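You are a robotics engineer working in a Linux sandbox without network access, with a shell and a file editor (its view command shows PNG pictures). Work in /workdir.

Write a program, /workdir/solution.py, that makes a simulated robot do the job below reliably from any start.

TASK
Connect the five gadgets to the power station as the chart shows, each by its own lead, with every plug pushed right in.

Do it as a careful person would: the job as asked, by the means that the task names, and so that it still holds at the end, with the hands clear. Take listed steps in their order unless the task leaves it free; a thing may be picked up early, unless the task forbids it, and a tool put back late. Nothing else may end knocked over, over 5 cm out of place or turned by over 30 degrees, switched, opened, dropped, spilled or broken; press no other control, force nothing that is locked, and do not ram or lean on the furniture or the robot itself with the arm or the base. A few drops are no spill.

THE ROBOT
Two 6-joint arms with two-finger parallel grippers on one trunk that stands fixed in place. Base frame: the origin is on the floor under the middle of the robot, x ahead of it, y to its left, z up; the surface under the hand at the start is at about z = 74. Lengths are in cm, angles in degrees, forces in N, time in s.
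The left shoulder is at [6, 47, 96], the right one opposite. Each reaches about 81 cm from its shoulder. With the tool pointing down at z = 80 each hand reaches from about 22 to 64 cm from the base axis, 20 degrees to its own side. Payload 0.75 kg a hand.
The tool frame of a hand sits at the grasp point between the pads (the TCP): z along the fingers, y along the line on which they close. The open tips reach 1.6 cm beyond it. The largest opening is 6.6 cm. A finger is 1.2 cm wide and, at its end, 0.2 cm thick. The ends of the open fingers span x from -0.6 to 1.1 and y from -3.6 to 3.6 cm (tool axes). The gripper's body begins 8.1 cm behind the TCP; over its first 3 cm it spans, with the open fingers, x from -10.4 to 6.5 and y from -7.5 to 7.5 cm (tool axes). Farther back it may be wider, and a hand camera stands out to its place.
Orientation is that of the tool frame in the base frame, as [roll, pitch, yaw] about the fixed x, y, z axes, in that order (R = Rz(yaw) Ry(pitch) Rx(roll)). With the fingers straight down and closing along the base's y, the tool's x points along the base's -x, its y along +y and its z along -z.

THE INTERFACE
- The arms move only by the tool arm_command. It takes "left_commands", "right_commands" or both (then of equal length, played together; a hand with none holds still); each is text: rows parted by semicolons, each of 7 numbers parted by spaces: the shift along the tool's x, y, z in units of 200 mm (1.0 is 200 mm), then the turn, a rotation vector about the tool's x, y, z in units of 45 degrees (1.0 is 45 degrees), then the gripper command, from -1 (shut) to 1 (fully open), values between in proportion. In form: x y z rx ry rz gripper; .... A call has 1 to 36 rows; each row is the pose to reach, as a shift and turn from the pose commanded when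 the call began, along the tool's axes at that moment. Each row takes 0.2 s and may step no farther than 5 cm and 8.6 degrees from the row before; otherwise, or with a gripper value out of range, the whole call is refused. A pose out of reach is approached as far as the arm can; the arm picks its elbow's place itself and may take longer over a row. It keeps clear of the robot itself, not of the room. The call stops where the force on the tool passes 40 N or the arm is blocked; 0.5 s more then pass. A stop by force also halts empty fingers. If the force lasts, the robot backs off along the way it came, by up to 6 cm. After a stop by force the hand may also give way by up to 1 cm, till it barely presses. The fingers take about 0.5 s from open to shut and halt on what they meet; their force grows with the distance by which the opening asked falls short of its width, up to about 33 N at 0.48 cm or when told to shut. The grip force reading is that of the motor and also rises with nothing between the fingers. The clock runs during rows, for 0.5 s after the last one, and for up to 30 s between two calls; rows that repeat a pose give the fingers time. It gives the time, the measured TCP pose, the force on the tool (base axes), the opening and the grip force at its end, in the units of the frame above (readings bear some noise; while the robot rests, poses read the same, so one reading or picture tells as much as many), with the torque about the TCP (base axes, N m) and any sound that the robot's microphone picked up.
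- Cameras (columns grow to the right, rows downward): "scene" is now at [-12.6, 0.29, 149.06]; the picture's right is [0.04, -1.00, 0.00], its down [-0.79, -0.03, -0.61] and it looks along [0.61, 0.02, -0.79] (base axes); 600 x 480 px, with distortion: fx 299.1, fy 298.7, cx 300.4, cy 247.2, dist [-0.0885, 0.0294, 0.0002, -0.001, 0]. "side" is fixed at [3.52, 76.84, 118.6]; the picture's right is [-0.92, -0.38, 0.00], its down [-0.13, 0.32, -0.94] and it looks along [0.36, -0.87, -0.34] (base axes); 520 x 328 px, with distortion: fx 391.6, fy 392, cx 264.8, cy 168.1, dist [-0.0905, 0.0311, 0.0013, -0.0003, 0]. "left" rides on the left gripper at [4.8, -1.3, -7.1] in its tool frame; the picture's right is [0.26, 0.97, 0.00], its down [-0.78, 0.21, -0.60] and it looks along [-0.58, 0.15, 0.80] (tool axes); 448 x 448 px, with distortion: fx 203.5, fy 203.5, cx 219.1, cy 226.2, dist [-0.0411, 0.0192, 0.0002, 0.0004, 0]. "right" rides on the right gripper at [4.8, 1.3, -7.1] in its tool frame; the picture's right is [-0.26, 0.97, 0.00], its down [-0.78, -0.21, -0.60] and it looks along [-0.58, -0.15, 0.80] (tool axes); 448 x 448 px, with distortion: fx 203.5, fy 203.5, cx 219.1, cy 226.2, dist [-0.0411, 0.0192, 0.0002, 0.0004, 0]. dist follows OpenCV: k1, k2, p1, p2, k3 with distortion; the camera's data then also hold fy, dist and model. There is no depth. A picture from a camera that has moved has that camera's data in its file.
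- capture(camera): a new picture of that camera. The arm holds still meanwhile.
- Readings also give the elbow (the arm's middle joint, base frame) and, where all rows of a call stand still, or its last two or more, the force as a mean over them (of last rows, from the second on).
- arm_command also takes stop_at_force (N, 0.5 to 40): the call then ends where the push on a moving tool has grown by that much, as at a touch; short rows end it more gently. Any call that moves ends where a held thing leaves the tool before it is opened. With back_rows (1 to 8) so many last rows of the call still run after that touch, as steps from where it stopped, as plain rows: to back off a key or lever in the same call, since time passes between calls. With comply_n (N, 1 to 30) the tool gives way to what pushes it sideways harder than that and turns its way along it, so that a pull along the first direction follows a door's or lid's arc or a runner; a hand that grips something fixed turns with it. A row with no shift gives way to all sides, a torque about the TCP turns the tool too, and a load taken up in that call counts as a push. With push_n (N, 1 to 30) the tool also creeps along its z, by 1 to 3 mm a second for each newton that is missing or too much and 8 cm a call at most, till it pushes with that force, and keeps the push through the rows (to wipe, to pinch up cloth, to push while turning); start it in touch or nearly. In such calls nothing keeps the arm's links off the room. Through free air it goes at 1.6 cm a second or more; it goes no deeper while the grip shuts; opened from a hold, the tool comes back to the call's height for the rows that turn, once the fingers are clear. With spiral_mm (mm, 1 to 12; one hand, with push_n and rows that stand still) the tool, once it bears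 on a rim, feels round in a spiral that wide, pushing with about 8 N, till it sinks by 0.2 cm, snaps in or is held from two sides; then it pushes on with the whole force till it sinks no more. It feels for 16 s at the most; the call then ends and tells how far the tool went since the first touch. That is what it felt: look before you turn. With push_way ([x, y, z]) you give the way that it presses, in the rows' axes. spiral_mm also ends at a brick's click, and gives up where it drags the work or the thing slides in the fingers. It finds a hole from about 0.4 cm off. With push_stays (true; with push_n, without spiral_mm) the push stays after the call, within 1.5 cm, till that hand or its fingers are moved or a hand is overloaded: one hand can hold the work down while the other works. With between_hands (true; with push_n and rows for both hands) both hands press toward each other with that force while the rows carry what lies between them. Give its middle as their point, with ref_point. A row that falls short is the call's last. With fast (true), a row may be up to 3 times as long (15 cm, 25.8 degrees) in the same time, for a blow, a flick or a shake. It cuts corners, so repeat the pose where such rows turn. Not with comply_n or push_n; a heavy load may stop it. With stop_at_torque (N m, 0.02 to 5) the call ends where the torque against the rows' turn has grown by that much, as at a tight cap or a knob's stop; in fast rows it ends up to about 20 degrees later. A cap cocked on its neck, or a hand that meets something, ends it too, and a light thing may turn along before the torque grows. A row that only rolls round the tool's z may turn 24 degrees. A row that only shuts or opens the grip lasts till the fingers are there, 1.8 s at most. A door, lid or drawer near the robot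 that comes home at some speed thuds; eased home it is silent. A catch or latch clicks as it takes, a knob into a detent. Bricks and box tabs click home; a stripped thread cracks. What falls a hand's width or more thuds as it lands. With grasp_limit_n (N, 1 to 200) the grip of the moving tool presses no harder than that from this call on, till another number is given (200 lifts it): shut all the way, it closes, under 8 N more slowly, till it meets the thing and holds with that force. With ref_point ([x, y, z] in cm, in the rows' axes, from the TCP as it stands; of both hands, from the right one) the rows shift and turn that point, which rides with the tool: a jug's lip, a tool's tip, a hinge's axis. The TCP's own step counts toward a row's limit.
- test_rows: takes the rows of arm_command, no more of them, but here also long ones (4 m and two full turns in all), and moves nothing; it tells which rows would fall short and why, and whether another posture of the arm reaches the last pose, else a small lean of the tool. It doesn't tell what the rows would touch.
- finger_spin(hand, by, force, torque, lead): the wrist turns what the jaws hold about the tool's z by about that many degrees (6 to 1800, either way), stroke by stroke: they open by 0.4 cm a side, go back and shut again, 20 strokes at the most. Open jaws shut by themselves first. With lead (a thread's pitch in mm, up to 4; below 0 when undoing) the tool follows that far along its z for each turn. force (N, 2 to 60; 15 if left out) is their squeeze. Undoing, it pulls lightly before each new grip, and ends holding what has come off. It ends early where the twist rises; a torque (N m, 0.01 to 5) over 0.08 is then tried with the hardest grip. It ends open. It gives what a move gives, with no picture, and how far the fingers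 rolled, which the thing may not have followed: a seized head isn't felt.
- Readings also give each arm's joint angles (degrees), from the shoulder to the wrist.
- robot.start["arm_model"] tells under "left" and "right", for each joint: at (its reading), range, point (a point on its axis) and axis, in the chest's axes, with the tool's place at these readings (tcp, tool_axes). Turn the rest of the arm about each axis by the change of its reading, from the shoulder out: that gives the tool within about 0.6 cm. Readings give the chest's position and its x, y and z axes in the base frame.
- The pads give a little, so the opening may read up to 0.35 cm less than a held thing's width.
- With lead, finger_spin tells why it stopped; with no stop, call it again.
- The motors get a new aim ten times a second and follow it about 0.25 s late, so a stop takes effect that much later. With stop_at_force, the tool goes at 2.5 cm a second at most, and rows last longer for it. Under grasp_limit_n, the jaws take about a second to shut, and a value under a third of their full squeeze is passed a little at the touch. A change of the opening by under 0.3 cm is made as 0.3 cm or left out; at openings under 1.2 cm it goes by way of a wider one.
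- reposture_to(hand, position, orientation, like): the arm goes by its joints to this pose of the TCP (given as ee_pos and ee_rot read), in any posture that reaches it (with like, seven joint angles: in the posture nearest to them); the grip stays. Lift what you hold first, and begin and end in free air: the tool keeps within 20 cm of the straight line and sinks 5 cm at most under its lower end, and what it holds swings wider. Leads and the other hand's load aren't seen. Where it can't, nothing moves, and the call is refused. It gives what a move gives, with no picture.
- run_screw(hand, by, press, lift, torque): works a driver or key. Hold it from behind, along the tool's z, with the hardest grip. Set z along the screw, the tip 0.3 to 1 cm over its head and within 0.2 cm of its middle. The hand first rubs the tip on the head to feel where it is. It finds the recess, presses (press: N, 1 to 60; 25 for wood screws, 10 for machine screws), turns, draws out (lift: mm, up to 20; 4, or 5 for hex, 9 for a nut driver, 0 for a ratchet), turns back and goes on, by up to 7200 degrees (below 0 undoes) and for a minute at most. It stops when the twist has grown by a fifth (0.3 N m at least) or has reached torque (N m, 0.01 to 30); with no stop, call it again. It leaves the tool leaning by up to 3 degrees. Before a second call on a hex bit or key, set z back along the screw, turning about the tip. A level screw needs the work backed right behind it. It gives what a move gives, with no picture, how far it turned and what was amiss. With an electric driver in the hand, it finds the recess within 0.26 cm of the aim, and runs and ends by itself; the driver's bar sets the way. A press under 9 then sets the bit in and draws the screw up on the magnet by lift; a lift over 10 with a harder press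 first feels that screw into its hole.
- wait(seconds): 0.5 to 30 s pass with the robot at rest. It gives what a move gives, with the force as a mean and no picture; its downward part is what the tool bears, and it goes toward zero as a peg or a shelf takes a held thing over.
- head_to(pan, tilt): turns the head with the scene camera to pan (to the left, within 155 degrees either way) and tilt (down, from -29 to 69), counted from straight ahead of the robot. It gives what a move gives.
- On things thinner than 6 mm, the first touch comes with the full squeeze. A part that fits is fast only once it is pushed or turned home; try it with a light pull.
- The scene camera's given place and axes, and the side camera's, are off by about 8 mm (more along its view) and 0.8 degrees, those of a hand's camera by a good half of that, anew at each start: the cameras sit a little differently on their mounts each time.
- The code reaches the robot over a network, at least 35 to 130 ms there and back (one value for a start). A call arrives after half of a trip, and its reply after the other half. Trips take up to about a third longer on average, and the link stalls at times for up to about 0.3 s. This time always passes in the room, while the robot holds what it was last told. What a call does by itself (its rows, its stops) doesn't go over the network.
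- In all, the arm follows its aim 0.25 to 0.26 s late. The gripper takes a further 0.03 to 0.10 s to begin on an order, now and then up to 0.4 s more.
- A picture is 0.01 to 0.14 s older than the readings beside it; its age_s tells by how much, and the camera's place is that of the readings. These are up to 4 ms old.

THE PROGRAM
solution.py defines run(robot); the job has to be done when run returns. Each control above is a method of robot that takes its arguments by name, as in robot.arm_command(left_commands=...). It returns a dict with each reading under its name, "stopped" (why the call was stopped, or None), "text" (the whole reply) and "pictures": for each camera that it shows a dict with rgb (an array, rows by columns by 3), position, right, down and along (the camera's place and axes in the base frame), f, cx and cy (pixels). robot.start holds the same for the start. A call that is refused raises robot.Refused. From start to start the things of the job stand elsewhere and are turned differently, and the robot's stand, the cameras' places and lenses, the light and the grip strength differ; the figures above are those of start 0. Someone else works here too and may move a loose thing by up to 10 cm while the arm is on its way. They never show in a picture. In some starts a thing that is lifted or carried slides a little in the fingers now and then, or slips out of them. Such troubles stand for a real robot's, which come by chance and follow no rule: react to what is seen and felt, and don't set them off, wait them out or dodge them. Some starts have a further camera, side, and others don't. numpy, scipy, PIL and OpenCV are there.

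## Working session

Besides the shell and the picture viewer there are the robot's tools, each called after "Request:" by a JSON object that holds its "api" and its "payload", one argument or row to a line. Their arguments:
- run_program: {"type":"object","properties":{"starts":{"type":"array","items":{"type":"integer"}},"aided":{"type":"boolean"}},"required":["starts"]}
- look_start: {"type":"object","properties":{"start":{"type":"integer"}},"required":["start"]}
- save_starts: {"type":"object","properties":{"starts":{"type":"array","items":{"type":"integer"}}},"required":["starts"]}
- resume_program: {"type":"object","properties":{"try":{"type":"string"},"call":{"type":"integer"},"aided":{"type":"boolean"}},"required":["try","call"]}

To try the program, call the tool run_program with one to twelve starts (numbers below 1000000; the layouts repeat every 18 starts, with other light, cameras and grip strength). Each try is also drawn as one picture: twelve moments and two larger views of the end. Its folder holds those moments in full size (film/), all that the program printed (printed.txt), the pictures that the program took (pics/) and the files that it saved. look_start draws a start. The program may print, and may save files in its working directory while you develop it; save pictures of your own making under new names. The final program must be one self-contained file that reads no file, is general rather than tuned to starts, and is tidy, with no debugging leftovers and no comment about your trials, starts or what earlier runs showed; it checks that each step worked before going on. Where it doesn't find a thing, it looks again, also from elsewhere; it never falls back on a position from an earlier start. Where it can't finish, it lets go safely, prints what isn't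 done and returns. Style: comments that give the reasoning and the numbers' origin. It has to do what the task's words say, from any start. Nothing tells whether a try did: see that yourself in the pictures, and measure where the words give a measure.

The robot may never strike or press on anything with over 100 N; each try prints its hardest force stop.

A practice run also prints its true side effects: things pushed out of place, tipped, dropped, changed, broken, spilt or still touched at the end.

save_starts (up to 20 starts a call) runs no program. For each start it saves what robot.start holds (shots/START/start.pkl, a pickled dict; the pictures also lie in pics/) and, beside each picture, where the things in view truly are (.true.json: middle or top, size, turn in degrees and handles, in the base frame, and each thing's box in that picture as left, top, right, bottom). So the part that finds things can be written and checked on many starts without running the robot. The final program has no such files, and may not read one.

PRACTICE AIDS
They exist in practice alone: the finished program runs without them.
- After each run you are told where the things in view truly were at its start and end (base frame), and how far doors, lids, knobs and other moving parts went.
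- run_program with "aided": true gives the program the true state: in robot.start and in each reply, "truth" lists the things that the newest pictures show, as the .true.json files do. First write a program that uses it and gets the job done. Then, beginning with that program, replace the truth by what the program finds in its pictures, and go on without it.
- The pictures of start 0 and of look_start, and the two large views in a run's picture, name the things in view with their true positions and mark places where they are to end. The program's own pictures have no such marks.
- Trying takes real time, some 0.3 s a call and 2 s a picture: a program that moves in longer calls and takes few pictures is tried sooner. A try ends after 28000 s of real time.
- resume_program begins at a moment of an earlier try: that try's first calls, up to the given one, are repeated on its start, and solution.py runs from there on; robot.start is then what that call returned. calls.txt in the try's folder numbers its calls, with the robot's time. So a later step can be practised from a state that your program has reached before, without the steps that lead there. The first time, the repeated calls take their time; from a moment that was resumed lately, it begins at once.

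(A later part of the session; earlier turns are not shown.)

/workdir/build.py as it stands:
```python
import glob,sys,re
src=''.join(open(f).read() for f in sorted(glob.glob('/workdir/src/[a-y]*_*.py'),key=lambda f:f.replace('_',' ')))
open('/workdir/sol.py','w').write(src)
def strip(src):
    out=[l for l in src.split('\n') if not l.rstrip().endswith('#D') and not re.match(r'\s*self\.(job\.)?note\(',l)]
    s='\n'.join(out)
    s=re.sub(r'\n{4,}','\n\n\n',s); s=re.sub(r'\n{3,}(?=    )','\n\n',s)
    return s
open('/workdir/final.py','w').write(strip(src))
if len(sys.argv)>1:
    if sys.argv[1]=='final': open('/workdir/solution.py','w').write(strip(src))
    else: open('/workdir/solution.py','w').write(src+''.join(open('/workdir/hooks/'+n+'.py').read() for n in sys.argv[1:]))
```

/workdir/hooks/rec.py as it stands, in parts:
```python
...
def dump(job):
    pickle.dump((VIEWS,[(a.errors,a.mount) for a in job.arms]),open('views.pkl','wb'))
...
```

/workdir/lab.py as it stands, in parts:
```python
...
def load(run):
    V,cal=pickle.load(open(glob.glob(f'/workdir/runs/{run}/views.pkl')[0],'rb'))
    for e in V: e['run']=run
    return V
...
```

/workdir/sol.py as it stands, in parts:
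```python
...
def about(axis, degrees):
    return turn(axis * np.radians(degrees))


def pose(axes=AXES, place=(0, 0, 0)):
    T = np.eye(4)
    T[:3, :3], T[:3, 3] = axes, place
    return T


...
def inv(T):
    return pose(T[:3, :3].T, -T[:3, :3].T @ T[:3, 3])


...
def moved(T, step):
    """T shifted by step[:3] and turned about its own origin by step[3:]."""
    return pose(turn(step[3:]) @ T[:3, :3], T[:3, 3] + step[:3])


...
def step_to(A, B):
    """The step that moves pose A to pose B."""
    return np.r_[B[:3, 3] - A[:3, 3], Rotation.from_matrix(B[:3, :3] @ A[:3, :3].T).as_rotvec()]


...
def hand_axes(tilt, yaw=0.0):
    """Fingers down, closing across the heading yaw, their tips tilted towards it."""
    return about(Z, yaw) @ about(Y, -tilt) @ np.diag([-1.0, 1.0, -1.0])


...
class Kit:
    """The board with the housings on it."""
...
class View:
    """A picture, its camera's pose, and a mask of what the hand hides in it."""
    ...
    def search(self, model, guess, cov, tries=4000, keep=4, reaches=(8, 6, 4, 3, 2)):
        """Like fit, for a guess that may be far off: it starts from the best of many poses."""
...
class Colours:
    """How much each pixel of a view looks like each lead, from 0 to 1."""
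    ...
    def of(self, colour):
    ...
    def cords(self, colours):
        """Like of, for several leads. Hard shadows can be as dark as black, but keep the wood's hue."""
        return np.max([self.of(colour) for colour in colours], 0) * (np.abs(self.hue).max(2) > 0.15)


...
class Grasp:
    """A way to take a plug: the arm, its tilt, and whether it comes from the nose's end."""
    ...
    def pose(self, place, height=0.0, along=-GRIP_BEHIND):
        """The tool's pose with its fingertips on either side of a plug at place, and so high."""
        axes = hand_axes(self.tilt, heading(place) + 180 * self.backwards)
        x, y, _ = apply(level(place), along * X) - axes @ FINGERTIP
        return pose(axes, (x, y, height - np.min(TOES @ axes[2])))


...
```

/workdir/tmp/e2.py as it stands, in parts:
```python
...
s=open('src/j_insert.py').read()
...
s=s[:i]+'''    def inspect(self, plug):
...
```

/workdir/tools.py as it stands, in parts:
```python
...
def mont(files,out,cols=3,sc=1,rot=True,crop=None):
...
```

View /workdir/runs/043_start7208/film.png

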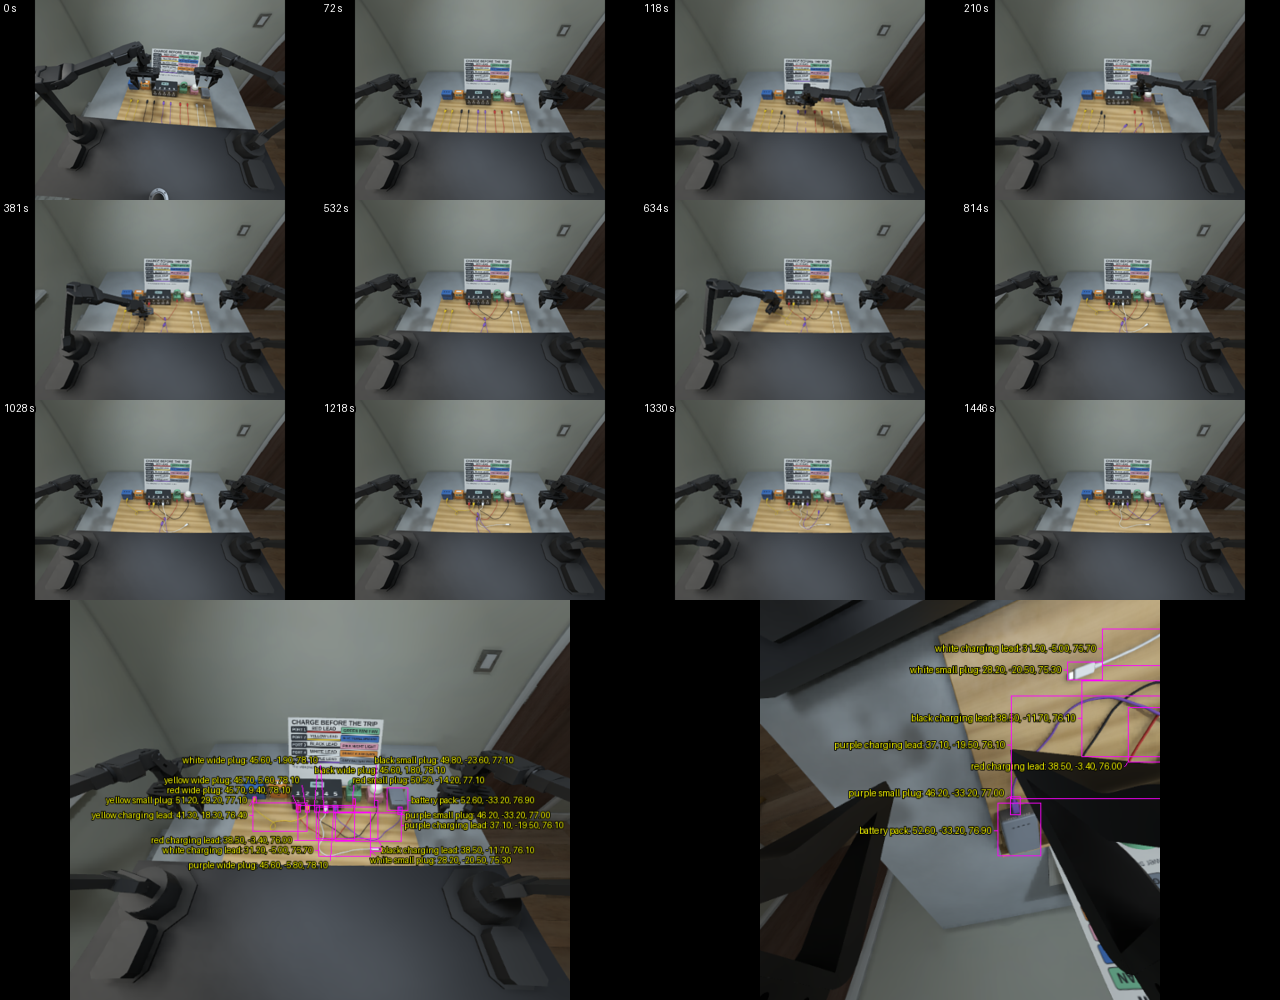

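```bash
cd /workdir && ls runs/043_start7208/pics | wc -l; ls runs/043_start7208/pics | grep png | tr '\n' ' ' | cut -c1-3000; echo; cat runs/043_start7208/pics/$(ls runs/043_start7208/pics | grep json | tail -1); cat tools.py | head -30
```

```text
402
000_left.png 000_right.png 000_scene.png 000_side.png 005_scene.png 008_left.png 010_left.png 012_left.png 015_left.png 017_left.png 019_left.png 022_left.png 024_left.png 026_left.png 029_left.png 031_left.png 033_left.png 037_right.png 039_right.png 041_right.png 044_right.png 046_right.png 048_right.png 051_right.png 053_right.png 055_right.png 058_right.png 060_right.png 062_right.png 066_scene.png 069_left.png 071_left.png 075_left.png 094_scene.png 097_right.png 099_right.png 103_right.png 121_scene.png 124_left.png 126_left.png 129_left.png 147_scene.png 149_right.png 152_right.png 154_right.png 162_right.png 165_right.png 174_right.png 178_right.png 180_right.png 182_right.png 202_scene.png 204_right.png 206_right.png 210_right.png 226_scene.png 228_left.png 230_left.png 238_left.png 241_left.png 250_left.png 254_left.png 257_left.png 259_left.png 278_scene.png 280_left.png 282_left.png 285_left.png 301_scene.png 303_left.png 305_left.png 313_left.png 316_left.png 324_left.png 328_left.png 331_left.png 335_left.png 356_scene.png 358_right.png 360_right.png 367_right.png 371_right.png 379_right.png 383_right.png 385_right.png 387_right.png 405_scene.png 407_left.png 409_left.png 416_left.png 419_left.png 428_left.png 432_left.png 434_left.png 436_left.png 455_scene.png 457_left.png 459_left.png 466_left.png 469_left.png 478_left.png 482_left.png 484_left.png 486_left.png 503_scene.png 505_right.png 507_right.png 514_right.png 517_right.png 526_right.png 530_right.png 532_right.png 534_right.png 553_scene.png 555_right.png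 557_right.png 560_right.png 575_scene.png 577_right.png 580_left.png 587_left.png 590_left.png 602_scene.png 604_right.png 607_left.png 614_left.png 617_left.png 629_scene.png 631_right.png 634_left.png 641_left.png 644_left.png 655_scene.png 657_right.png 660_left.png 667_left.png 670_left.png 681_scene.png 683_right.png 686_left.png 693_left.png 696_left.png 707_scene.png 709_right.png 712_left.png 719_left.png 722_left.png 733_scene.png 735_right.png 738_left.png 745_left.png 748_left.png 759_scene.png 761_right.png 764_left.png 771_left.png 774_left.png 785_scene.png 787_right.png 789_right.png 792_right.png 802_scene.png 804_left.png 807_right.png 810_right.png 820_scene.png 822_left.png 825_right.png 828_right.png 838_scene.png 840_left.png 843_right.png 846_right.png 861_scene.png 863_left.png 866_right.png 873_right.png 876_right.png 884_right.png 888_right.png 890_right.png 892_right.png 912_scene.png 914_right.png 916_right.png 923_right.png 926_right.png 935_right.png 939_right.png 941_right.png 943_right.png 961_scene.png 963_left.png 966_right.png 969_left.png 971_left.png 973_left.png 976_right.png 978_right.png 980_right.png 982_right.png 

{"position": [37.8, -31.24, 87.52], "right": [0.1617, 0.985, 0.0607], "down": [0.5645, -0.1428, 0.813], "along": [0.8095, -0.0971, -0.5792], "f": 203.5, "cx": 219.1, "cy": 226.2, "fy": 203.5, "dist": [-0.0411, 0.0192, 0.0002, 0.0004, 0], "model": "radial", "age_s": 0.03}import cv2, numpy as np, sys
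def mont(files,out,cols=3,sc=1,rot=True,crop=None):
    ims=[]
    for f in files:
        im=cv2.imread(f) if isinstance(f,str) else f
        if crop: im=im[crop[1]:crop[3],crop[0]:crop[2]]
        if rot: im=im[::-1,::-1]
        im=cv2.resize(im,None,fx=sc,fy=sc,interpolation=cv2.INTER_CUBIC).copy()
        if isinstance(f,str): cv2.putText(im,f.split('/')[-1],(3,14),0,0.45,(0,255,0),1)
        ims.append(im)
    h=max(i.shape[0] for i in ims); w=max(i.shape[1] for i in ims)
    ims=[np.pad(i,((0,h-i.shape[0]),(0,w-i.shape[1]),(0,0))) for i in ims]
    while len(ims)%cols: ims.append(np.zeros_like(ims[0]))
    cv2.imwrite(out,np.vstack([np.hstack(ims[i:i+cols]) for i in range(0,len(ims),cols)]))
```

```bash
cd /workdir && python3 -c "
from tools import mont
d='runs/043_start7208/pics/'
mont([d+n+'.png' for n in '577_right 587_left 590_left 617_left 644_left 774_left'.split()],'tmp/b.png',3,1)
"; for n in 587 590 617; do cat runs/043_start7208/pics/${n}_left.json | cut -c1-170; echo; done; sed -n '530,560p' runs/043_start7208/calls.txt | tr '\n' ';'
```

```text
{"position": [21.0, -13.06, 84.8], "right": [0.6744, 0.7252, -0.139], "down": [0.2845, -0.0815, 0.9552], "along": [0.6814, -0.6837, -0.2613], "f": 203.5, "cx": 219.1, "cy

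{"position": [20.71, -12.77, 81.17], "right": [0.6729, 0.7267, -0.1388], "down": [0.292, -0.0886, 0.9523], "along": [0.6797, -0.6813, -0.2718], "f": 203.5, "cx": 219.1, "

{"position": [20.86, -12.85, 81.13], "right": [0.6645, 0.7352, -0.1342], "down": [0.293, -0.0911, 0.9518], "along": [0.6875, -0.6717, -0.2759], "f": 203.5, "cx": 219.1, "

530 770.3 s capture;531 776.3 s arm_command;532 776.3 s capture;533 779.1 s arm_command;534 782.7 s arm_command;535 782.8 s capture;536 784.1 s arm_command;537 785.1 s arm_command;538 786.1 s arm_command;539 788.5 s arm_command;540 790.6 s arm_command;541 795.9 s arm_command;542 795.9 s capture;543 797.4 s arm_command;544 798.4 s arm_command;545 798.5 s capture;546 799.3 s arm_command;547 800.0 s arm_command;548 800.8 s arm_command;549 801.6 s arm_command;550 802.4 s arm_command;551 804.8 s arm_command;552 806.6 s arm_command;553 808.6 s arm_command;554 812.4 s arm_command;555 813.4 s head_to;556 813.5 s capture;557 818.8 s arm_command;558 818.9 s capture;559 821.5 s arm_command;560 825.1 s arm_command;
```

View /workdir/tmp/b.png

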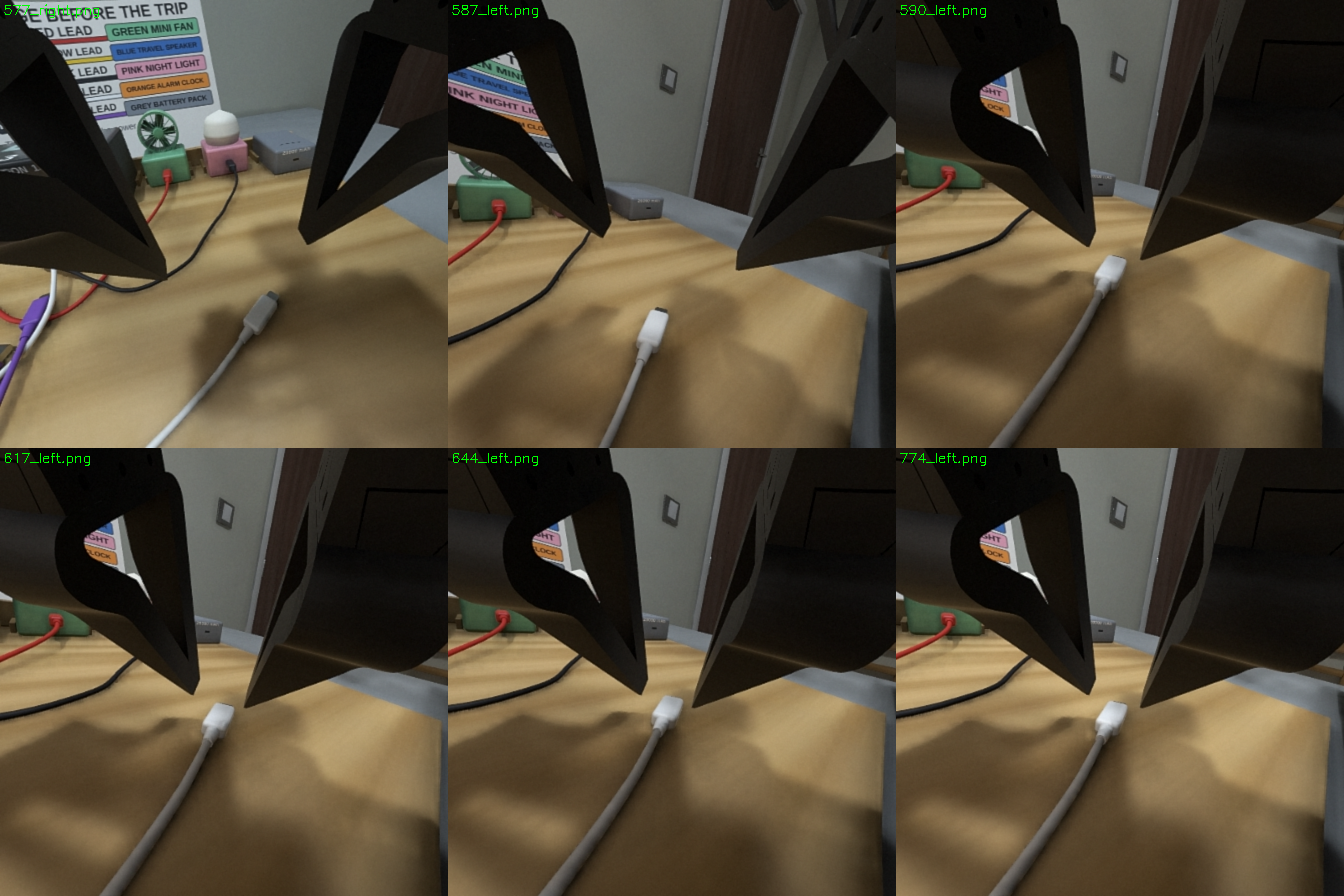

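```bash
cd /workdir && ls runs/043_start7213/pics | grep png | sed 's/.png//;s/_scene/S/;s/_left/l/;s/_right/r/' | tr '\n' ' ' | cut -c1-1700; echo; python3 - <<'E'
import glob,cv2,numpy as np
from tools import mont
f=sorted(glob.glob('runs/043_start7213/pics/*_scene.png'),key=lambda s:int(s.split('/')[-1].split('_')[0]))
print([s.split('/')[-1][:-10] for s in f])
mont(f[8:24],'tmp/b.png',4,1.6,rot=False,crop=(190,170,400,300))
E
```

```text
000l 000r 000S 000_side 005S 008l 010l 012l 015l 017l 019l 022l 024l 026l 029l 031l 033l 037r 039r 042r 044r 046r 049r 051r 053r 056r 059r 061r 063r 067S 070l 072l 076l 094S 097l 099l 1000S 1002l 1005S 1007l 1010S 1012l 1015S 1017l 1020S 1022l 1025S 1027l 1030S 1032l 1035S 1037l 103r 1040S 1042l 1045S 1047l 1050S 1052l 1055S 1057l 1060S 1062l 1065S 1067l 1070S 1072l 1075S 1077l 107r 1080S 1082l 1085S 1087l 1090S 1092l 1095S 1097l 1100S 1102l 1105S 1107l 1110S 1112l 1115S 1117l 1120S 1122l 1125S 1127l 1130S 1132l 1135S 1137l 124S 127l 129l 132l 150S 152l 156r 164r 167r 176r 180r 182r 184r 207S 209r 211r 219r 222r 231r 235r 237r 239r 260S 262r 264r 267r 283S 285l 287l 295l 298l 306l 311l 313l 315l 335S 337l 339l 342l 358S 360l 362l 369l 372l 381l 385l 387l 389l 408S 410r 412r 419r 422r 432r 436r 438r 440r 458S 460l 462l 469l 472l 481l 485l 487l 489l 508S 510l 512l 519l 522l 530l 535l 537l 539l 557S 559r 561r 564r 579S 581r 583r 590r 593r 601r 605r 607r 610r 628S 630r 632r 635r 650S 652r 655l 662l 665l 675S 677r 680l 687l 690l 698l 707S 709r 712l 719l 722l 731l 735l 737l 739l 759S 761r 764S 766l 768l 771l 780l 790S 792l 794l 797l 806l 816S 818l 820l 823l 832l 836S 838l 840l 843l 852l 863S 865l 867l 870l 879l 894S 896r 898r 905r 908r 916r 920r 922r 924r 942S 944l 947r 950l 952l 954l 957r 960l 962l 965S 967l 970S 972l 975S 977l 980S 982l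 985S 987l 990S 992l 995S 997l 

['000', '005', '067', '094', '124', '150', '207', '260', '283', '335', '358', '408', '458', '508', '557', '579', '628', '650', '675', '707', '759', '764', '790', '816', '836', '863', '894', '942', '965', '970', '975', '980', '985', '990', '995', '1000', '1005', '1010', '1015', '1020', '1025', '1030', '1035', '1040', '1045', '1050', '1055', '1060', '1065', '1070', '1075', '1080', '1085', '1090', '1095', '1100', '1105', '1110', '1115', '1120', '1125', '1130', '1135']
```

View /workdir/tmp/b.png

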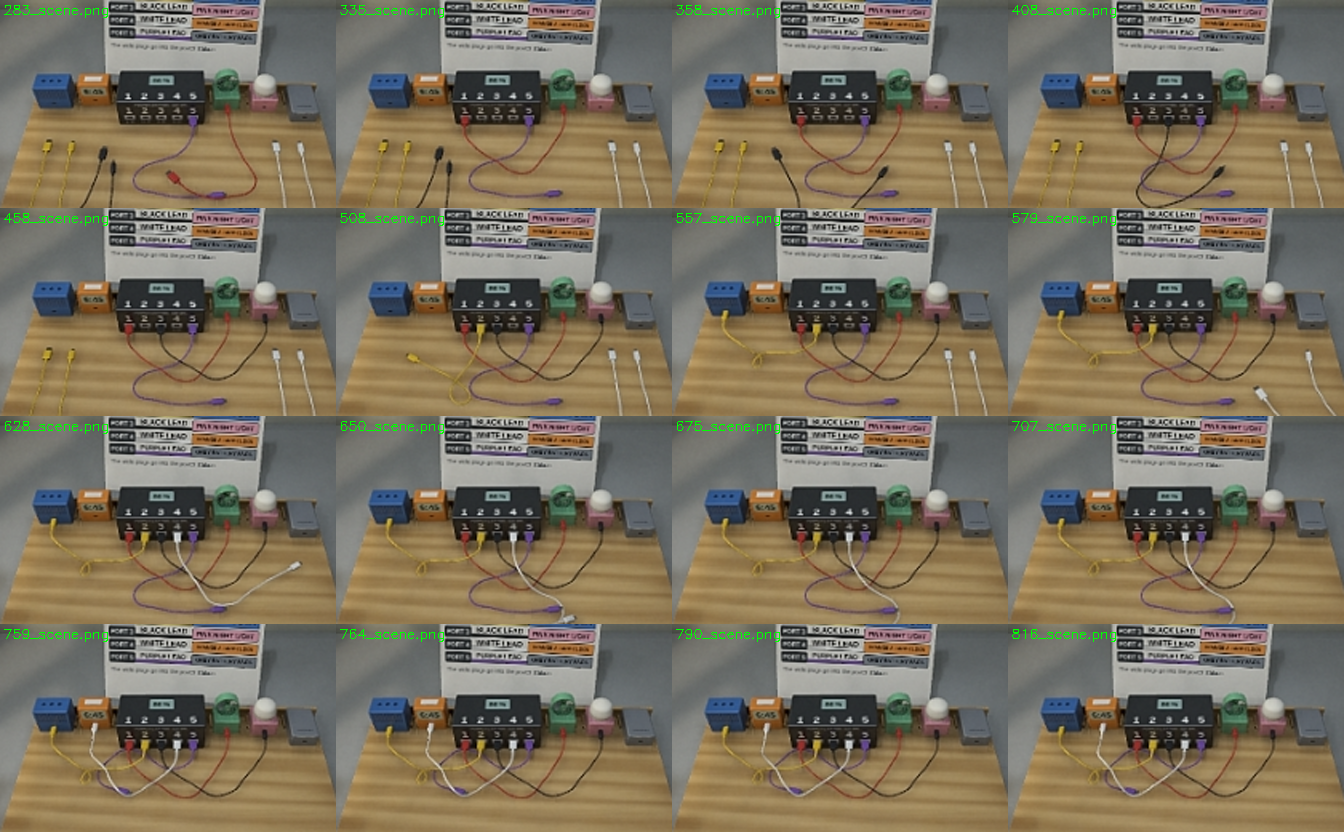

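```bash
cd /workdir && python3 - <<'E'
import glob,cv2,numpy as np
from tools import mont
d='runs/043_start7213/pics/'
mont([d+n+'_scene.png' for n in '067 094 124 150 207 260 836 863 894 942'.split()],'tmp/a.png',5,1.3,rot=False,crop=(190,170,400,320))
mont([d+n+'_left.png' for n in '768 771 780 794 797 820 823 840 843 852 867 870 879'.split()]+[d+'690_left.png',d+'722_left.png'],'tmp/c.png',5,0.61)
a,c=cv2.imread('tmp/a.png'),cv2.imread('tmp/c.png'); w=min(a.shape[1],c.shape[1]); cv2.imwrite('tmp/b.png',np.vstack([a[:,:w],c[:,:w]]))
E
```

```text
(no output)
```

View /workdir/tmp/b.png

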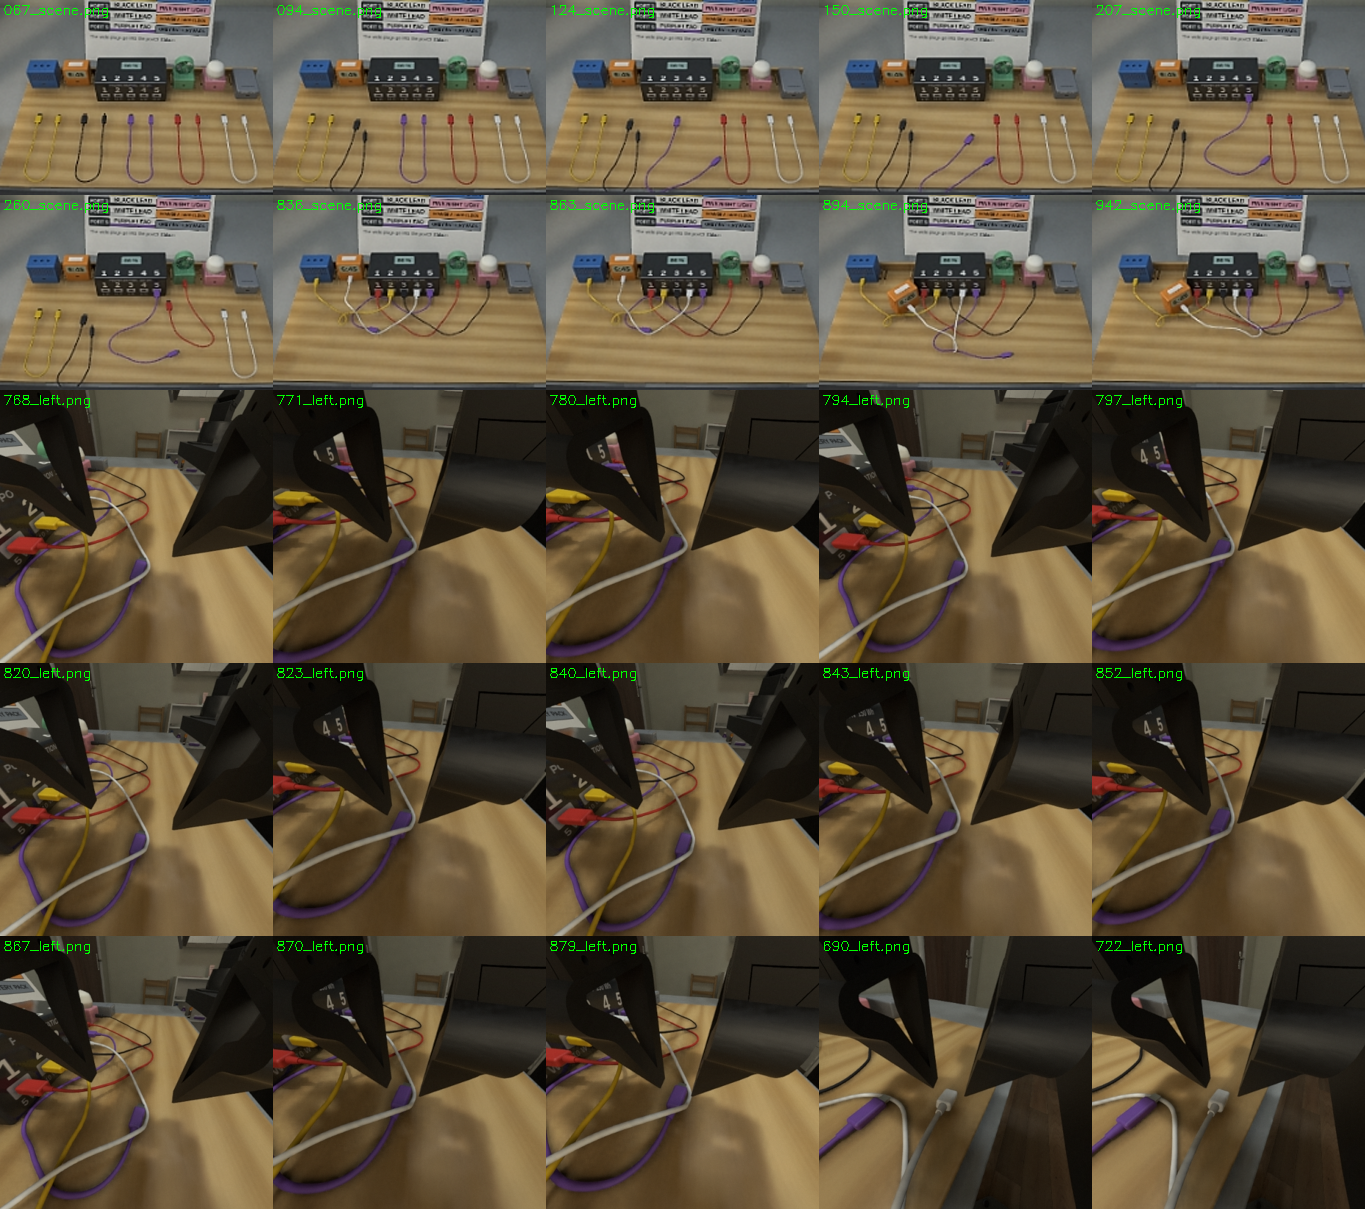

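```bash
cd /workdir && cat hooks/bodymap.py | head -50; cat > solution.py <<'E'
def run(robot):
    print(robot.start['text'])
E
sed -n '560,610p' runs/043_start7208/calls.txt | tr '\n' ';'; cat tmp/simplan.py
```

```text
import re
def run(robot):
    job=Job(Rec(robot)); job.board=np.eye(4); out=[]
    for arm in job.arms: arm.park()
    print(robot.start['chest position'])
    for arm in job.arms:
        job.other(arm).park()
        arm.send([pose(hand_axes(0),(38,15*arm.sign,95))],FULL_OPENING,pace=4)
        for y,tilt,yaw in itertools.product((-8,10,30),(0,15,26,37),(-120,-75,-40,0,40,75)):
            y*=arm.sign; yaw*=arm.sign
            xs=np.arange(40,14,-1.0); g=Grasp(arm,tilt)
            rows=[step_to(np.eye(4),inv(arm.command)@g.pose(pose(about(Z,yaw),(x,y,0)),74.9,0)) for x in xs]
            text=';'.join(' '.join(f'{v:.5f}' for v in (*r[:3]/20,*r[3:]*4/np.pi,0)) for r in rows)
            try: t=robot.test_rows(**{f'{arm.side}_commands':text})['text']
            except robot.Refused as e: t='REFUSED '+str(e)
            out.append((arm.side,y,tilt,yaw,t))
    pickle.dump(out,open('body.pkl','wb')); print(out[3][4][:600])
560 825.1 s arm_command;561 825.1 s capture;562 826.5 s arm_command;563 827.7 s arm_command;564 828.8 s arm_command;565 831.2 s arm_command;566 833.6 s arm_command;567 838.8 s arm_command;568 838.9 s capture;569 840.9 s arm_command;570 841.9 s arm_command;571 842.0 s capture;572 842.9 s arm_command;573 843.7 s arm_command;574 844.5 s arm_command;575 845.3 s arm_command;576 846.1 s arm_command;577 848.5 s arm_command;578 850.3 s arm_command;579 852.3 s arm_command;580 856.0 s arm_command;581 857.1 s head_to;582 857.2 s capture;583 862.5 s arm_command;584 862.6 s capture;585 865.2 s arm_command;586 868.8 s arm_command;587 868.8 s capture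;588 870.2 s arm_command;589 871.2 s arm_command;590 872.1 s arm_command;591 874.5 s arm_command;592 876.7 s arm_command;593 881.9 s arm_command;594 882.0 s capture;595 883.5 s arm_command;596 884.5 s arm_command;597 884.5 s capture;598 885.5 s arm_command;599 886.3 s arm_command;600 887.1 s arm_command;601 887.9 s arm_command;602 888.7 s arm_command;603 891.1 s arm_command;604 892.9 s arm_command;605 894.9 s arm_command;606 898.6 s arm_command;607 899.7 s head_to;608 899.8 s capture;609 904.7 s arm_command;610 904.8 s capture;# dry run of the planner on ideal states
from lab import *
class R: pass
def go(k):
    st=pickle.load(open(f'shots/{k}/start.pkl','rb')); r=R(); r.start=st; job=Job(r)
    import json; t=json.load(open(glob.glob(f'shots/{k}/pics/*scene*.true.json')[0])); t=t if isinstance(t,list) else t['things']
    b=[x for x in t if x['name']=='purple wide plug'][0]; job.board=pose(about(Z,(b['yaw']+180)%180-90),(*np.subtract(b['centre'][:2],(.93,2.9)),74.9))
    H={h.name:h for h in job.kit.housings}
    for p,(c,g) in enumerate([('red','fan'),('yellow','speaker'),('black','night light'),('white','clock'),('purple','battery')]):
        a,b_=Plug(c,H['station'],p+1),Plug(c,H[g]); a.mate,b_.mate=b_,a; job.plugs+=[a,b_]
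    for p in job.plugs: p.pose=at(0.93,[y for c,kd,y in HOME if c==p.colour and kd==p.kind][0],0.4)
    out=[]; cur={}
    def pick(g,plug): cur.update(p=plug,s=f'{plug.name[0]}{plug.name.split()[1][0]}{g.arm.side[0].upper()}{g.tilt}'+'b'*g.backwards); plug.side,plug.mate.side=side_of(plug),-side_of(plug); return 'flat'
    def put(arm,place):
        p=cur['p']; d=place[1,3]-p.mate.pose[1,3]; out.append(cur['s']+f'>{place[0,3]:.0f},{place[1,3]:.0f},{heading(place):.0f}')
        p.pose=pose(about(Z,0.75*heading(place)+35*side_of(p)),place[:3,3])
    job.feel_socket=lambda *a: None
    def ins(arm,s): p=cur['p']; p.pose=p.home; p.state='in'; out.append(cur['s'])
    job.pick,job.put_down,job.insert=pick,put,ins
    for _ in range(20):
        w=[p for p in job.plugs if p.state!='in']
        if not w: break
        pts=np.vstack([np.vstack([cord_course(p.pose,p.mate.pose),apply(p.pose,np.outer(SPINE,X))[:,:2]]) for p in job.plugs])
        from scipy.spatial import cKDTree; tr=cKDTree(pts); job.room=lambda P: tr.query(P)[0]-0.4
        plug,act=job.next_step(w); act(plug)
    print(k,job.board[:2,3].round(0),*out)
for k in sys.argv[1:]: go(int(k))
```

Request:
{"api": "resume_program", "payload": {
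  "try": "043_start7208",
  "call": 547
}}

```text
start 7208: the program ran to its end; ended at 800 s after 0 calls; force stops 3, the hardest at 40 N; side effects: none; picture: runs/044_start7208/film.png
truly, at the start (base frame, cm): red charging lead middle [28.2, -14.5, 75.1]; red wide plug middle [39.6, -11.7, 75.3], turned -90.0 degrees; red small plug middle [39.6, -17.5, 75.5], turned -91.0 degrees; yellow charging lead middle [28.5, 26.0, 75.1]; yellow wide plug middle [40.0, 28.8, 75.3], turned -90.0 degrees; yellow small plug middle [39.8, 23.0, 75.3], turned -91.0 degrees; black charging lead middle [28.4, 12.5, 75.1]; black wide plug middle [39.8, 15.3, 75.3], turned -90.0 degrees; black small plug middle [39.8, 9.5, 75.5], turned -91.0 degrees; white charging lead middle [28.0, -28.0, 75.1]; white wide plug middle [39.5, -25.2, 75.3], turned -90.0 degrees; white small plug middle [39.3, -31.0, 75.3], turned -91.0 degrees; purple charging lead middle [28.3, -1.0, 75.1]; purple wide plug middle [39.7, 1.8, 75.3], turned -90.0 degrees; purple small plug middle [39.5, -4.0, 75.3], turned -91.0 degrees; night light middle [54.2, -23.7, 79.5], turned -91.0 degrees
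truly, at the end (base frame, cm): red charging lead middle [38.5, -3.4, 76.1]; red wide plug middle [45.7, 9.4, 78.1], turned -90.0 degrees; red small plug middle [50.4, -14.2, 77.1], turned -92.0 degrees; yellow charging lead middle [41.2, 18.2, 76.4]; yellow wide plug middle [45.6, 5.6, 78.1], turned -91.0 degrees; yellow small plug middle [51.2, 29.3, 77.1], turned -89.0 degrees; black charging lead middle [38.4, -11.6, 76.1]; black wide plug middle [45.6, 1.8, 78.1], turned -89.0 degrees; black small plug middle [49.8, -23.6, 77.1], turned -91.0 degrees; white charging lead middle [29.1, -6.4, 75.8]; white wide plug middle [45.5, -2.1, 78.1], turned -88.0 degrees; white small plug middle [27.8, -19.5, 75.3], turned -144.0 degrees; purple charging lead middle [19.8, -3.0, 75.0]; purple wide plug middle [28.9, -1.4, 75.3], turned -108.0 degrees; purple small plug middle [32.7, -3.5, 75.7], turned -82.0 degrees; charging board middle [38.9, -1.1, 76.0], turned -91.0 degrees
time: 800.0
left_ee_pos: [26.51, -18.71, 78.21]
left_ee_rot: [178.4, 37.7, 124.5]
left_wrist_force: [-7.1, 29.0, 7.4]
left_torque: [-0.25, -0.05, -0.17]
left_finger_gap: 2.51
left_grip_force: 0.1
left_joint angles: [76.8, 62.6, 0.0, 48.0, -24.4, 36.8, 37.2]
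left_elbow: [12.72, 18.41, 104.5]
left hand out of reach, approached as far as the arm can: row 1 (row 1: the arm would meet the robot's body; short by 0.9 cm and 0.0 degrees)
right_ee_pos: [28.04, -39.97, 97.67]
right_ee_rot: [179.7, -0.3, 179.6]
right_wrist_force: [3.1, 0.7, -2.2]
right_torque: [0.04, -0.09, -0.01]
right_finger_gap: 6.59
right_grip_force: 0.0
right_joint angles: [17.4, -21.7, 0.0, 128.0, 0.4, 74.0, 17.7]
right_elbow: [0.69, -48.71, 126.11]
left joints allow a turn about the tool's z of: [0.0, -20.0]
chest position: [0.01, 0.01, 96.01]
chest axes: [[1.0, 0.0, 0.0], [0.0, 1.0, 0.0], [0.0, 0.0, 1.0]]
head pan, tilt: [0.0, 50.0]
stops so far: 3, the hardest at 40 N
```

```bash
cd /workdir && cat > hooks/body2.py <<'E'

def run(robot):
    st=robot.start
    def R(side): return pose(Rotation.from_euler('xyz',st[side+'_ee_rot'],degrees=True).as_matrix(),st[side+'_ee_pos'])
    def text(cmd,Ts): return ';'.join(' '.join(f'{v:.5f}' for v in (*r[:3]/20,*r[3:]*4/np.pi,0)) for r in [step_to(np.eye(4),inv(cmd)@T) for T in Ts])
    cmd=R('left'); tgt=pose(hand_axes(10),(38,5,92)); s=step_to(cmd,tgt)
    o=robot.arm_command(left_commands=text(cmd,[moved(cmd,s*(k+1)/12) for k in range(12)]))
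    o=robot.reposture_to(hand='left',position=[38,5,92],orientation=list(Rotation.from_matrix(tgt[:3,:3]).as_euler('xyz',degrees=True)),like=o['left_joint angles'])
    print(o['left_ee_pos'],o['left_ee_rot']); cmd=tgt; out=[]
    for y,tilt,yaw in itertools.product((-24,-20,-16,-12,-6,4,16),(5,15,26,32,37),(-110,-85,-60,-40,-20,0,30,60)):
        g=Grasp(None,tilt); xs=np.arange(38,19,-0.6)
        try: t=robot.test_rows(left_commands=text(cmd,[g.pose(pose(about(Z,yaw),(x,y,0)),74.4,0) for x in xs]))['text']
        except robot.Refused as e: t='REFUSED '+str(e)
        out.append((y,tilt,yaw,t))
    pickle.dump(out,open('body.pkl','wb')); print(out[100][3][:900])
E
python3 build.py rec body2
```

```text
(no output)
```

Request:
{"api": "resume_program", "payload": {
  "try": "043_start7208",
  "call": 547
}}

```text
start 7208: the program ran to its end; ended at 825 s after 282 calls; force stops 0; side effects: none; picture: runs/045_start7208/film.png
truly, at the start (base frame, cm): red charging lead middle [28.2, -14.5, 75.1]; red wide plug middle [39.6, -11.7, 75.3], turned -90.0 degrees; red small plug middle [39.6, -17.5, 75.5], turned -91.0 degrees; yellow charging lead middle [28.5, 26.0, 75.1]; yellow wide plug middle [40.0, 28.8, 75.3], turned -90.0 degrees; yellow small plug middle [39.8, 23.0, 75.3], turned -91.0 degrees; black charging lead middle [28.4, 12.5, 75.1]; black wide plug middle [39.8, 15.3, 75.3], turned -90.0 degrees; black small plug middle [39.8, 9.5, 75.5], turned -91.0 degrees; white charging lead middle [28.0, -28.0, 75.1]; white wide plug middle [39.5, -25.2, 75.3], turned -90.0 degrees; white small plug middle [39.3, -31.0, 75.3], turned -91.0 degrees; purple charging lead middle [28.3, -1.0, 75.1]; purple wide plug middle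 [39.7, 1.8, 75.3], turned -90.0 degrees; purple small plug middle [39.5, -4.0, 75.3], turned -91.0 degrees; night light middle [54.2, -23.7, 79.5], turned -91.0 degrees
truly, at the end (base frame, cm): red charging lead middle [38.5, -3.4, 76.1]; red wide plug middle [45.7, 9.4, 78.1], turned -90.0 degrees; red small plug middle [50.4, -14.2, 77.1], turned -92.0 degrees; yellow charging lead middle [41.2, 18.2, 76.4]; yellow wide plug middle [45.6, 5.6, 78.1], turned -91.0 degrees; yellow small plug middle [51.2, 29.3, 77.1], turned -89.0 degrees; black charging lead middle [38.4, -11.6, 76.1]; black wide plug middle [45.6, 1.8, 78.1], turned -89.0 degrees; black small plug middle [49.8, -23.6, 77.1], turned -91.0 degrees; white charging lead middle [29.3, -6.5, 75.8]; white wide plug middle [45.5, -2.1, 78.1], turned -88.0 degrees; white small plug middle [28.2, -19.7, 75.3], turned -147.0 degrees; purple charging lead middle [19.8, -3.0, 75.0]; purple wide plug middle [29.0, -1.4, 75.3], turned -107.0 degrees; purple small plug middle [32.7, -3.5, 75.7], turned -81.0 degrees; charging board middle [38.9, -1.1, 76.0], turned -91.0 degrees
[37.66, 5.19, 89.63] [177.9, 8.4, 179.3]
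left hand would fall short: row 1, 2, 3, 4, 5, 6, 7, 8, 9, 10, 11, 12, 13, 14, 15, 16, 17, 18, 19, 20, 21, 22, 23, 24, 25, 26, 27, 28, 29, 30, 31, 32 (row 1: joint 2 at its end (1 is at the shoulder); short by 7.3 cm and 7.0 degrees; no clear posture reaches the last pose from here)
```

```bash
cd /workdir && cat > tmp/body2.py <<'E'
import pickle,re,numpy as np,sys
D=pickle.load(open(sys.argv[1],'rb')); xs=np.arange(38,19,-0.6)
T={}
for y,tilt,yaw,t in D:
    m=re.search(r'fall short: row ([\d, ]+)\(',t); bad=[int(k)-1 for k in m[1].replace(',',' ').split()] if m else []
    ok=[x for k,x in enumerate(xs) if k not in bad]; T[y,tilt,yaw]=(min(ok),max(ok)) if ok else None
print('yaw',sorted({k[2] for k in T}))
for y in sorted({k[0] for k in T}):
    for tilt in sorted({k[1] for k in T}):
        print(f'{y:4d} {tilt:3d} ',' '.join((f'{T[y,tilt,w][0]:4.1f}-{T[y,tilt,w][1]:2.0f}' if T[y,tilt,w] else '   -   ')+f'({24.8+0.35*21.6*np.sin(np.radians(tilt))*np.cos(np.radians(w)):4.1f})' for w in sorted({k[2] for k in T})))
E
python3 tmp/body2.py runs/045_start7208/body.pkl
```

```text
yaw [-110, -85, -60, -40, -20, 0, 30, 60]
 -24   5     -   (24.6)    -   (24.9)    -   (25.1)    -   (25.3)    -   (25.4)    -   (25.5)    -   (25.4)    -   (25.1)
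 -24  15     -   (24.1)    -   (25.0)    -   (25.8)    -   (26.3)    -   (26.6)    -   (26.8)    -   (26.5)    -   (25.8)
 -24  26     -   (23.7)    -   (25.1)    -   (26.5)    -   (27.3)    -   (27.9)    -   (28.1)    -   (27.7)    -   (26.5)
 -24  32     -   (23.4)    -   (25.1)    -   (26.8)    -   (27.9)    -   (28.6)    -   (28.8)    -   (28.3)    -   (26.8)
 -24  37     -   (23.2)    -   (25.2)    -   (27.1)    -   (28.3)    -   (29.1)    -   (29.3)    -   (28.7)    -   (27.1)
 -20   5     -   (24.6)    -   (24.9)    -   (25.1)    -   (25.3)    -   (25.4)    -   (25.5)    -   (25.4)    -   (25.1)
 -20  15     -   (24.1)    -   (25.0)    -   (25.8)    -   (26.3)    -   (26.6)    -   (26.8)    -   (26.5)    -   (25.8)
 -20  26     -   (23.7)    -   (25.1)    -   (26.5)    -   (27.3)    -   (27.9)    -   (28.1)    -   (27.7)    -   (26.5)
 -20  32     -   (23.4) 26.0-28(25.1) 27.8-28(26.8)    -   (27.9)    -   (28.6)    -   (28.8)    -   (28.3)    -   (26.8)
 -20  37  23.6-24(23.2) 26.0-31(25.2) 28.4-33(27.1)    -   (28.3)    -   (29.1)    -   (29.3)    -   (28.7)    -   (27.1)
 -16   5     -   (24.6)    -   (24.9)    -   (25.1)    -   (25.3)    -   (25.4)    -   (25.5)    -   (25.4)    -   (25.1)
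 -16  15     -   (24.1)    -   (25.0)    -   (25.8)    -   (26.3)    -   (26.6)    -   (26.8)    -   (26.5)    -   (25.8)
 -16  26  24.2-28(23.7) 26.0-33(25.1) 27.2-34(26.5) 27.2-31(27.3)    -   (27.9)    -   (28.1)    -   (27.7)    -   (26.5)
 -16  32  23.6-30(23.4) 26.0-36(25.1) 27.8-38(26.8) 28.4-36(27.9)    -   (28.6)    -   (28.8)    -   (28.3)    -   (26.8)
 -16  37  23.6-31(23.2) 26.0-38(25.2) 28.4-38(27.1) 29.0-38(28.3)    -   (29.1)    -   (29.3)    -   (28.7)    -   (27.1)
 -12   5     -   (24.6)    -   (24.9)    -   (25.1)    -   (25.3)    -   (25.4)    -   (25.5)    -   (25.4)    -   (25.1)
 -12  15  24.8-31(24.1) 25.4-34(25.0) 26.0-34(25.8) 25.4-33(26.3) 26.6-30(26.6)    -   (26.8)    -   (26.5)    -   (25.8)
 -12  26  24.2-35(23.7) 26.0-38(25.1) 27.2-38(26.5) 27.2-38(27.3) 27.8-36(27.9)    -   (28.1)    -   (27.7)    -   (26.5)
 -12  32  23.6-37(23.4) 26.0-38(25.1) 27.8-38(26.8) 28.4-38(27.9) 28.4-38(28.6)    -   (28.8)    -   (28.3)    -   (26.8)
 -12  37  23.6-37(23.2) 26.0-38(25.2) 28.4-38(27.1) 29.0-38(28.3) 28.4-38(29.1)    -   (29.3)    -   (28.7)    -   (27.1)
  -6   5  24.8-37(24.6) 25.4-37(24.9) 25.4-38(25.1) 24.2-37(25.3) 24.8-37(25.4) 24.8-36(25.5) 23.6-34(25.4) 25.4-32(25.1)
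  -6  15  24.8-38(24.1) 25.4-38(25.0) 26.0-38(25.8) 25.4-38(26.3) 26.6-38(26.6) 26.6-38(26.8) 24.8-33(26.5)    -   (25.8)
  -6  26  24.2-38(23.7) 26.0-38(25.1) 27.2-38(26.5) 27.2-38(27.3) 27.8-38(27.9) 27.8-38(28.1) 26.6-30(27.7)    -   (26.5)
  -6  32  23.6-38(23.4) 26.0-38(25.1) 27.8-38(26.8) 28.4-38(27.9) 28.4-38(28.6) 28.4-38(28.8)    -   (28.3)    -   (26.8)
  -6  37  23.6-38(23.2) 26.0-38(25.2) 28.4-38(27.1) 29.0-38(28.3) 29.0-38(29.1) 29.0-38(29.3)    -   (28.7)    -   (27.1)
   4   5  24.8-38(24.6) 25.4-38(24.9) 25.4-38(25.1) 24.2-38(25.3) 24.8-38(25.4) 24.8-38(25.5) 23.6-38(25.4) 25.4-38(25.1)
   4  15  24.8-38(24.1) 25.4-38(25.0) 26.0-38(25.8) 25.4-38(26.3) 26.6-38(26.6) 26.6-38(26.8) 24.8-38(26.5) 26.6-38(25.8)
   4  26  24.2-38(23.7) 26.0-38(25.1) 27.2-38(26.5) 27.2-38(27.3) 27.8-38(27.9) 27.8-38(28.1) 26.6-38(27.7) 27.2-38(26.5)
   4  32  23.6-38(23.4) 26.0-38(25.1) 27.8-38(26.8) 28.4-38(27.9) 28.4-38(28.6) 28.4-38(28.8) 27.8-38(28.3) 27.8-38(26.8)
   4  37  23.6-38(23.2) 26.0-38(25.2) 30.2-37(27.1) 29.0-38(28.3) 29.0-38(29.1) 29.0-38(29.3) 28.4-38(28.7) 28.4-36(27.1)
  16   5  24.8-38(24.6) 25.4-38(24.9) 25.4-38(25.1) 24.2-38(25.3) 24.8-38(25.4) 24.8-38(25.5) 23.6-38(25.4) 25.4-38(25.1)
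  16  15  24.8-38(24.1) 25.4-38(25.0) 26.0-38(25.8) 25.4-38(26.3) 26.6-38(26.6) 26.6-38(26.8) 24.8-38(26.5) 26.6-38(25.8)
  16  26  24.2-38(23.7) 26.0-38(25.1) 27.2-38(26.5) 27.2-38(27.3) 27.8-38(27.9) 27.8-38(28.1) 26.6-38(27.7) 27.2-38(26.5)
  16  32  23.6-38(23.4) 26.0-38(25.1) 27.8-37(26.8) 28.4-36(27.9) 28.4-38(28.6) 28.4-38(28.8) 27.8-38(28.3) 27.8-38(26.8)
  16  37  23.6-38(23.2) 26.0-38(25.2) 28.4-36(27.1) 29.0-37(28.3) 29.0-38(29.1) 29.0-38(29.3) 28.4-38(28.7) 28.4-38(27.1)
```

```bash
cd /workdir && cat > tmp/dbg.py <<'E'
from lab import *
import json
def pic(run,name,board):
    p=json.load(open(f'runs/{run}/pics/{name}.json')); p['rgb']=cv2.imread(f'runs/{run}/pics/{name}.png')[...,::-1].copy()
    v=View(p); v.camera=inv(board)@v.given; return v
B=pose(AXES,(42.7,3,74.9)); kit=Kit(); ims=[]
for n in ('768_left','840_left','867_left'):
    v=pic('043_start7213',n,B); c=Colours(v,kit)
    ims+=[v.rgb[...,::-1].copy(),cv2.cvtColor(np.uint8(255*c.cords(['white'])),cv2.COLOR_GRAY2BGR),cv2.cvtColor(np.uint8(255*c.of('white')),cv2.COLOR_GRAY2BGR),cv2.cvtColor(np.uint8(255*c.free),cv2.COLOR_GRAY2BGR)]
mont(ims[:8],'tmp/b.png',4,0.75)
E
./py tmp/dbg.py
```

```text
(no output)
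```

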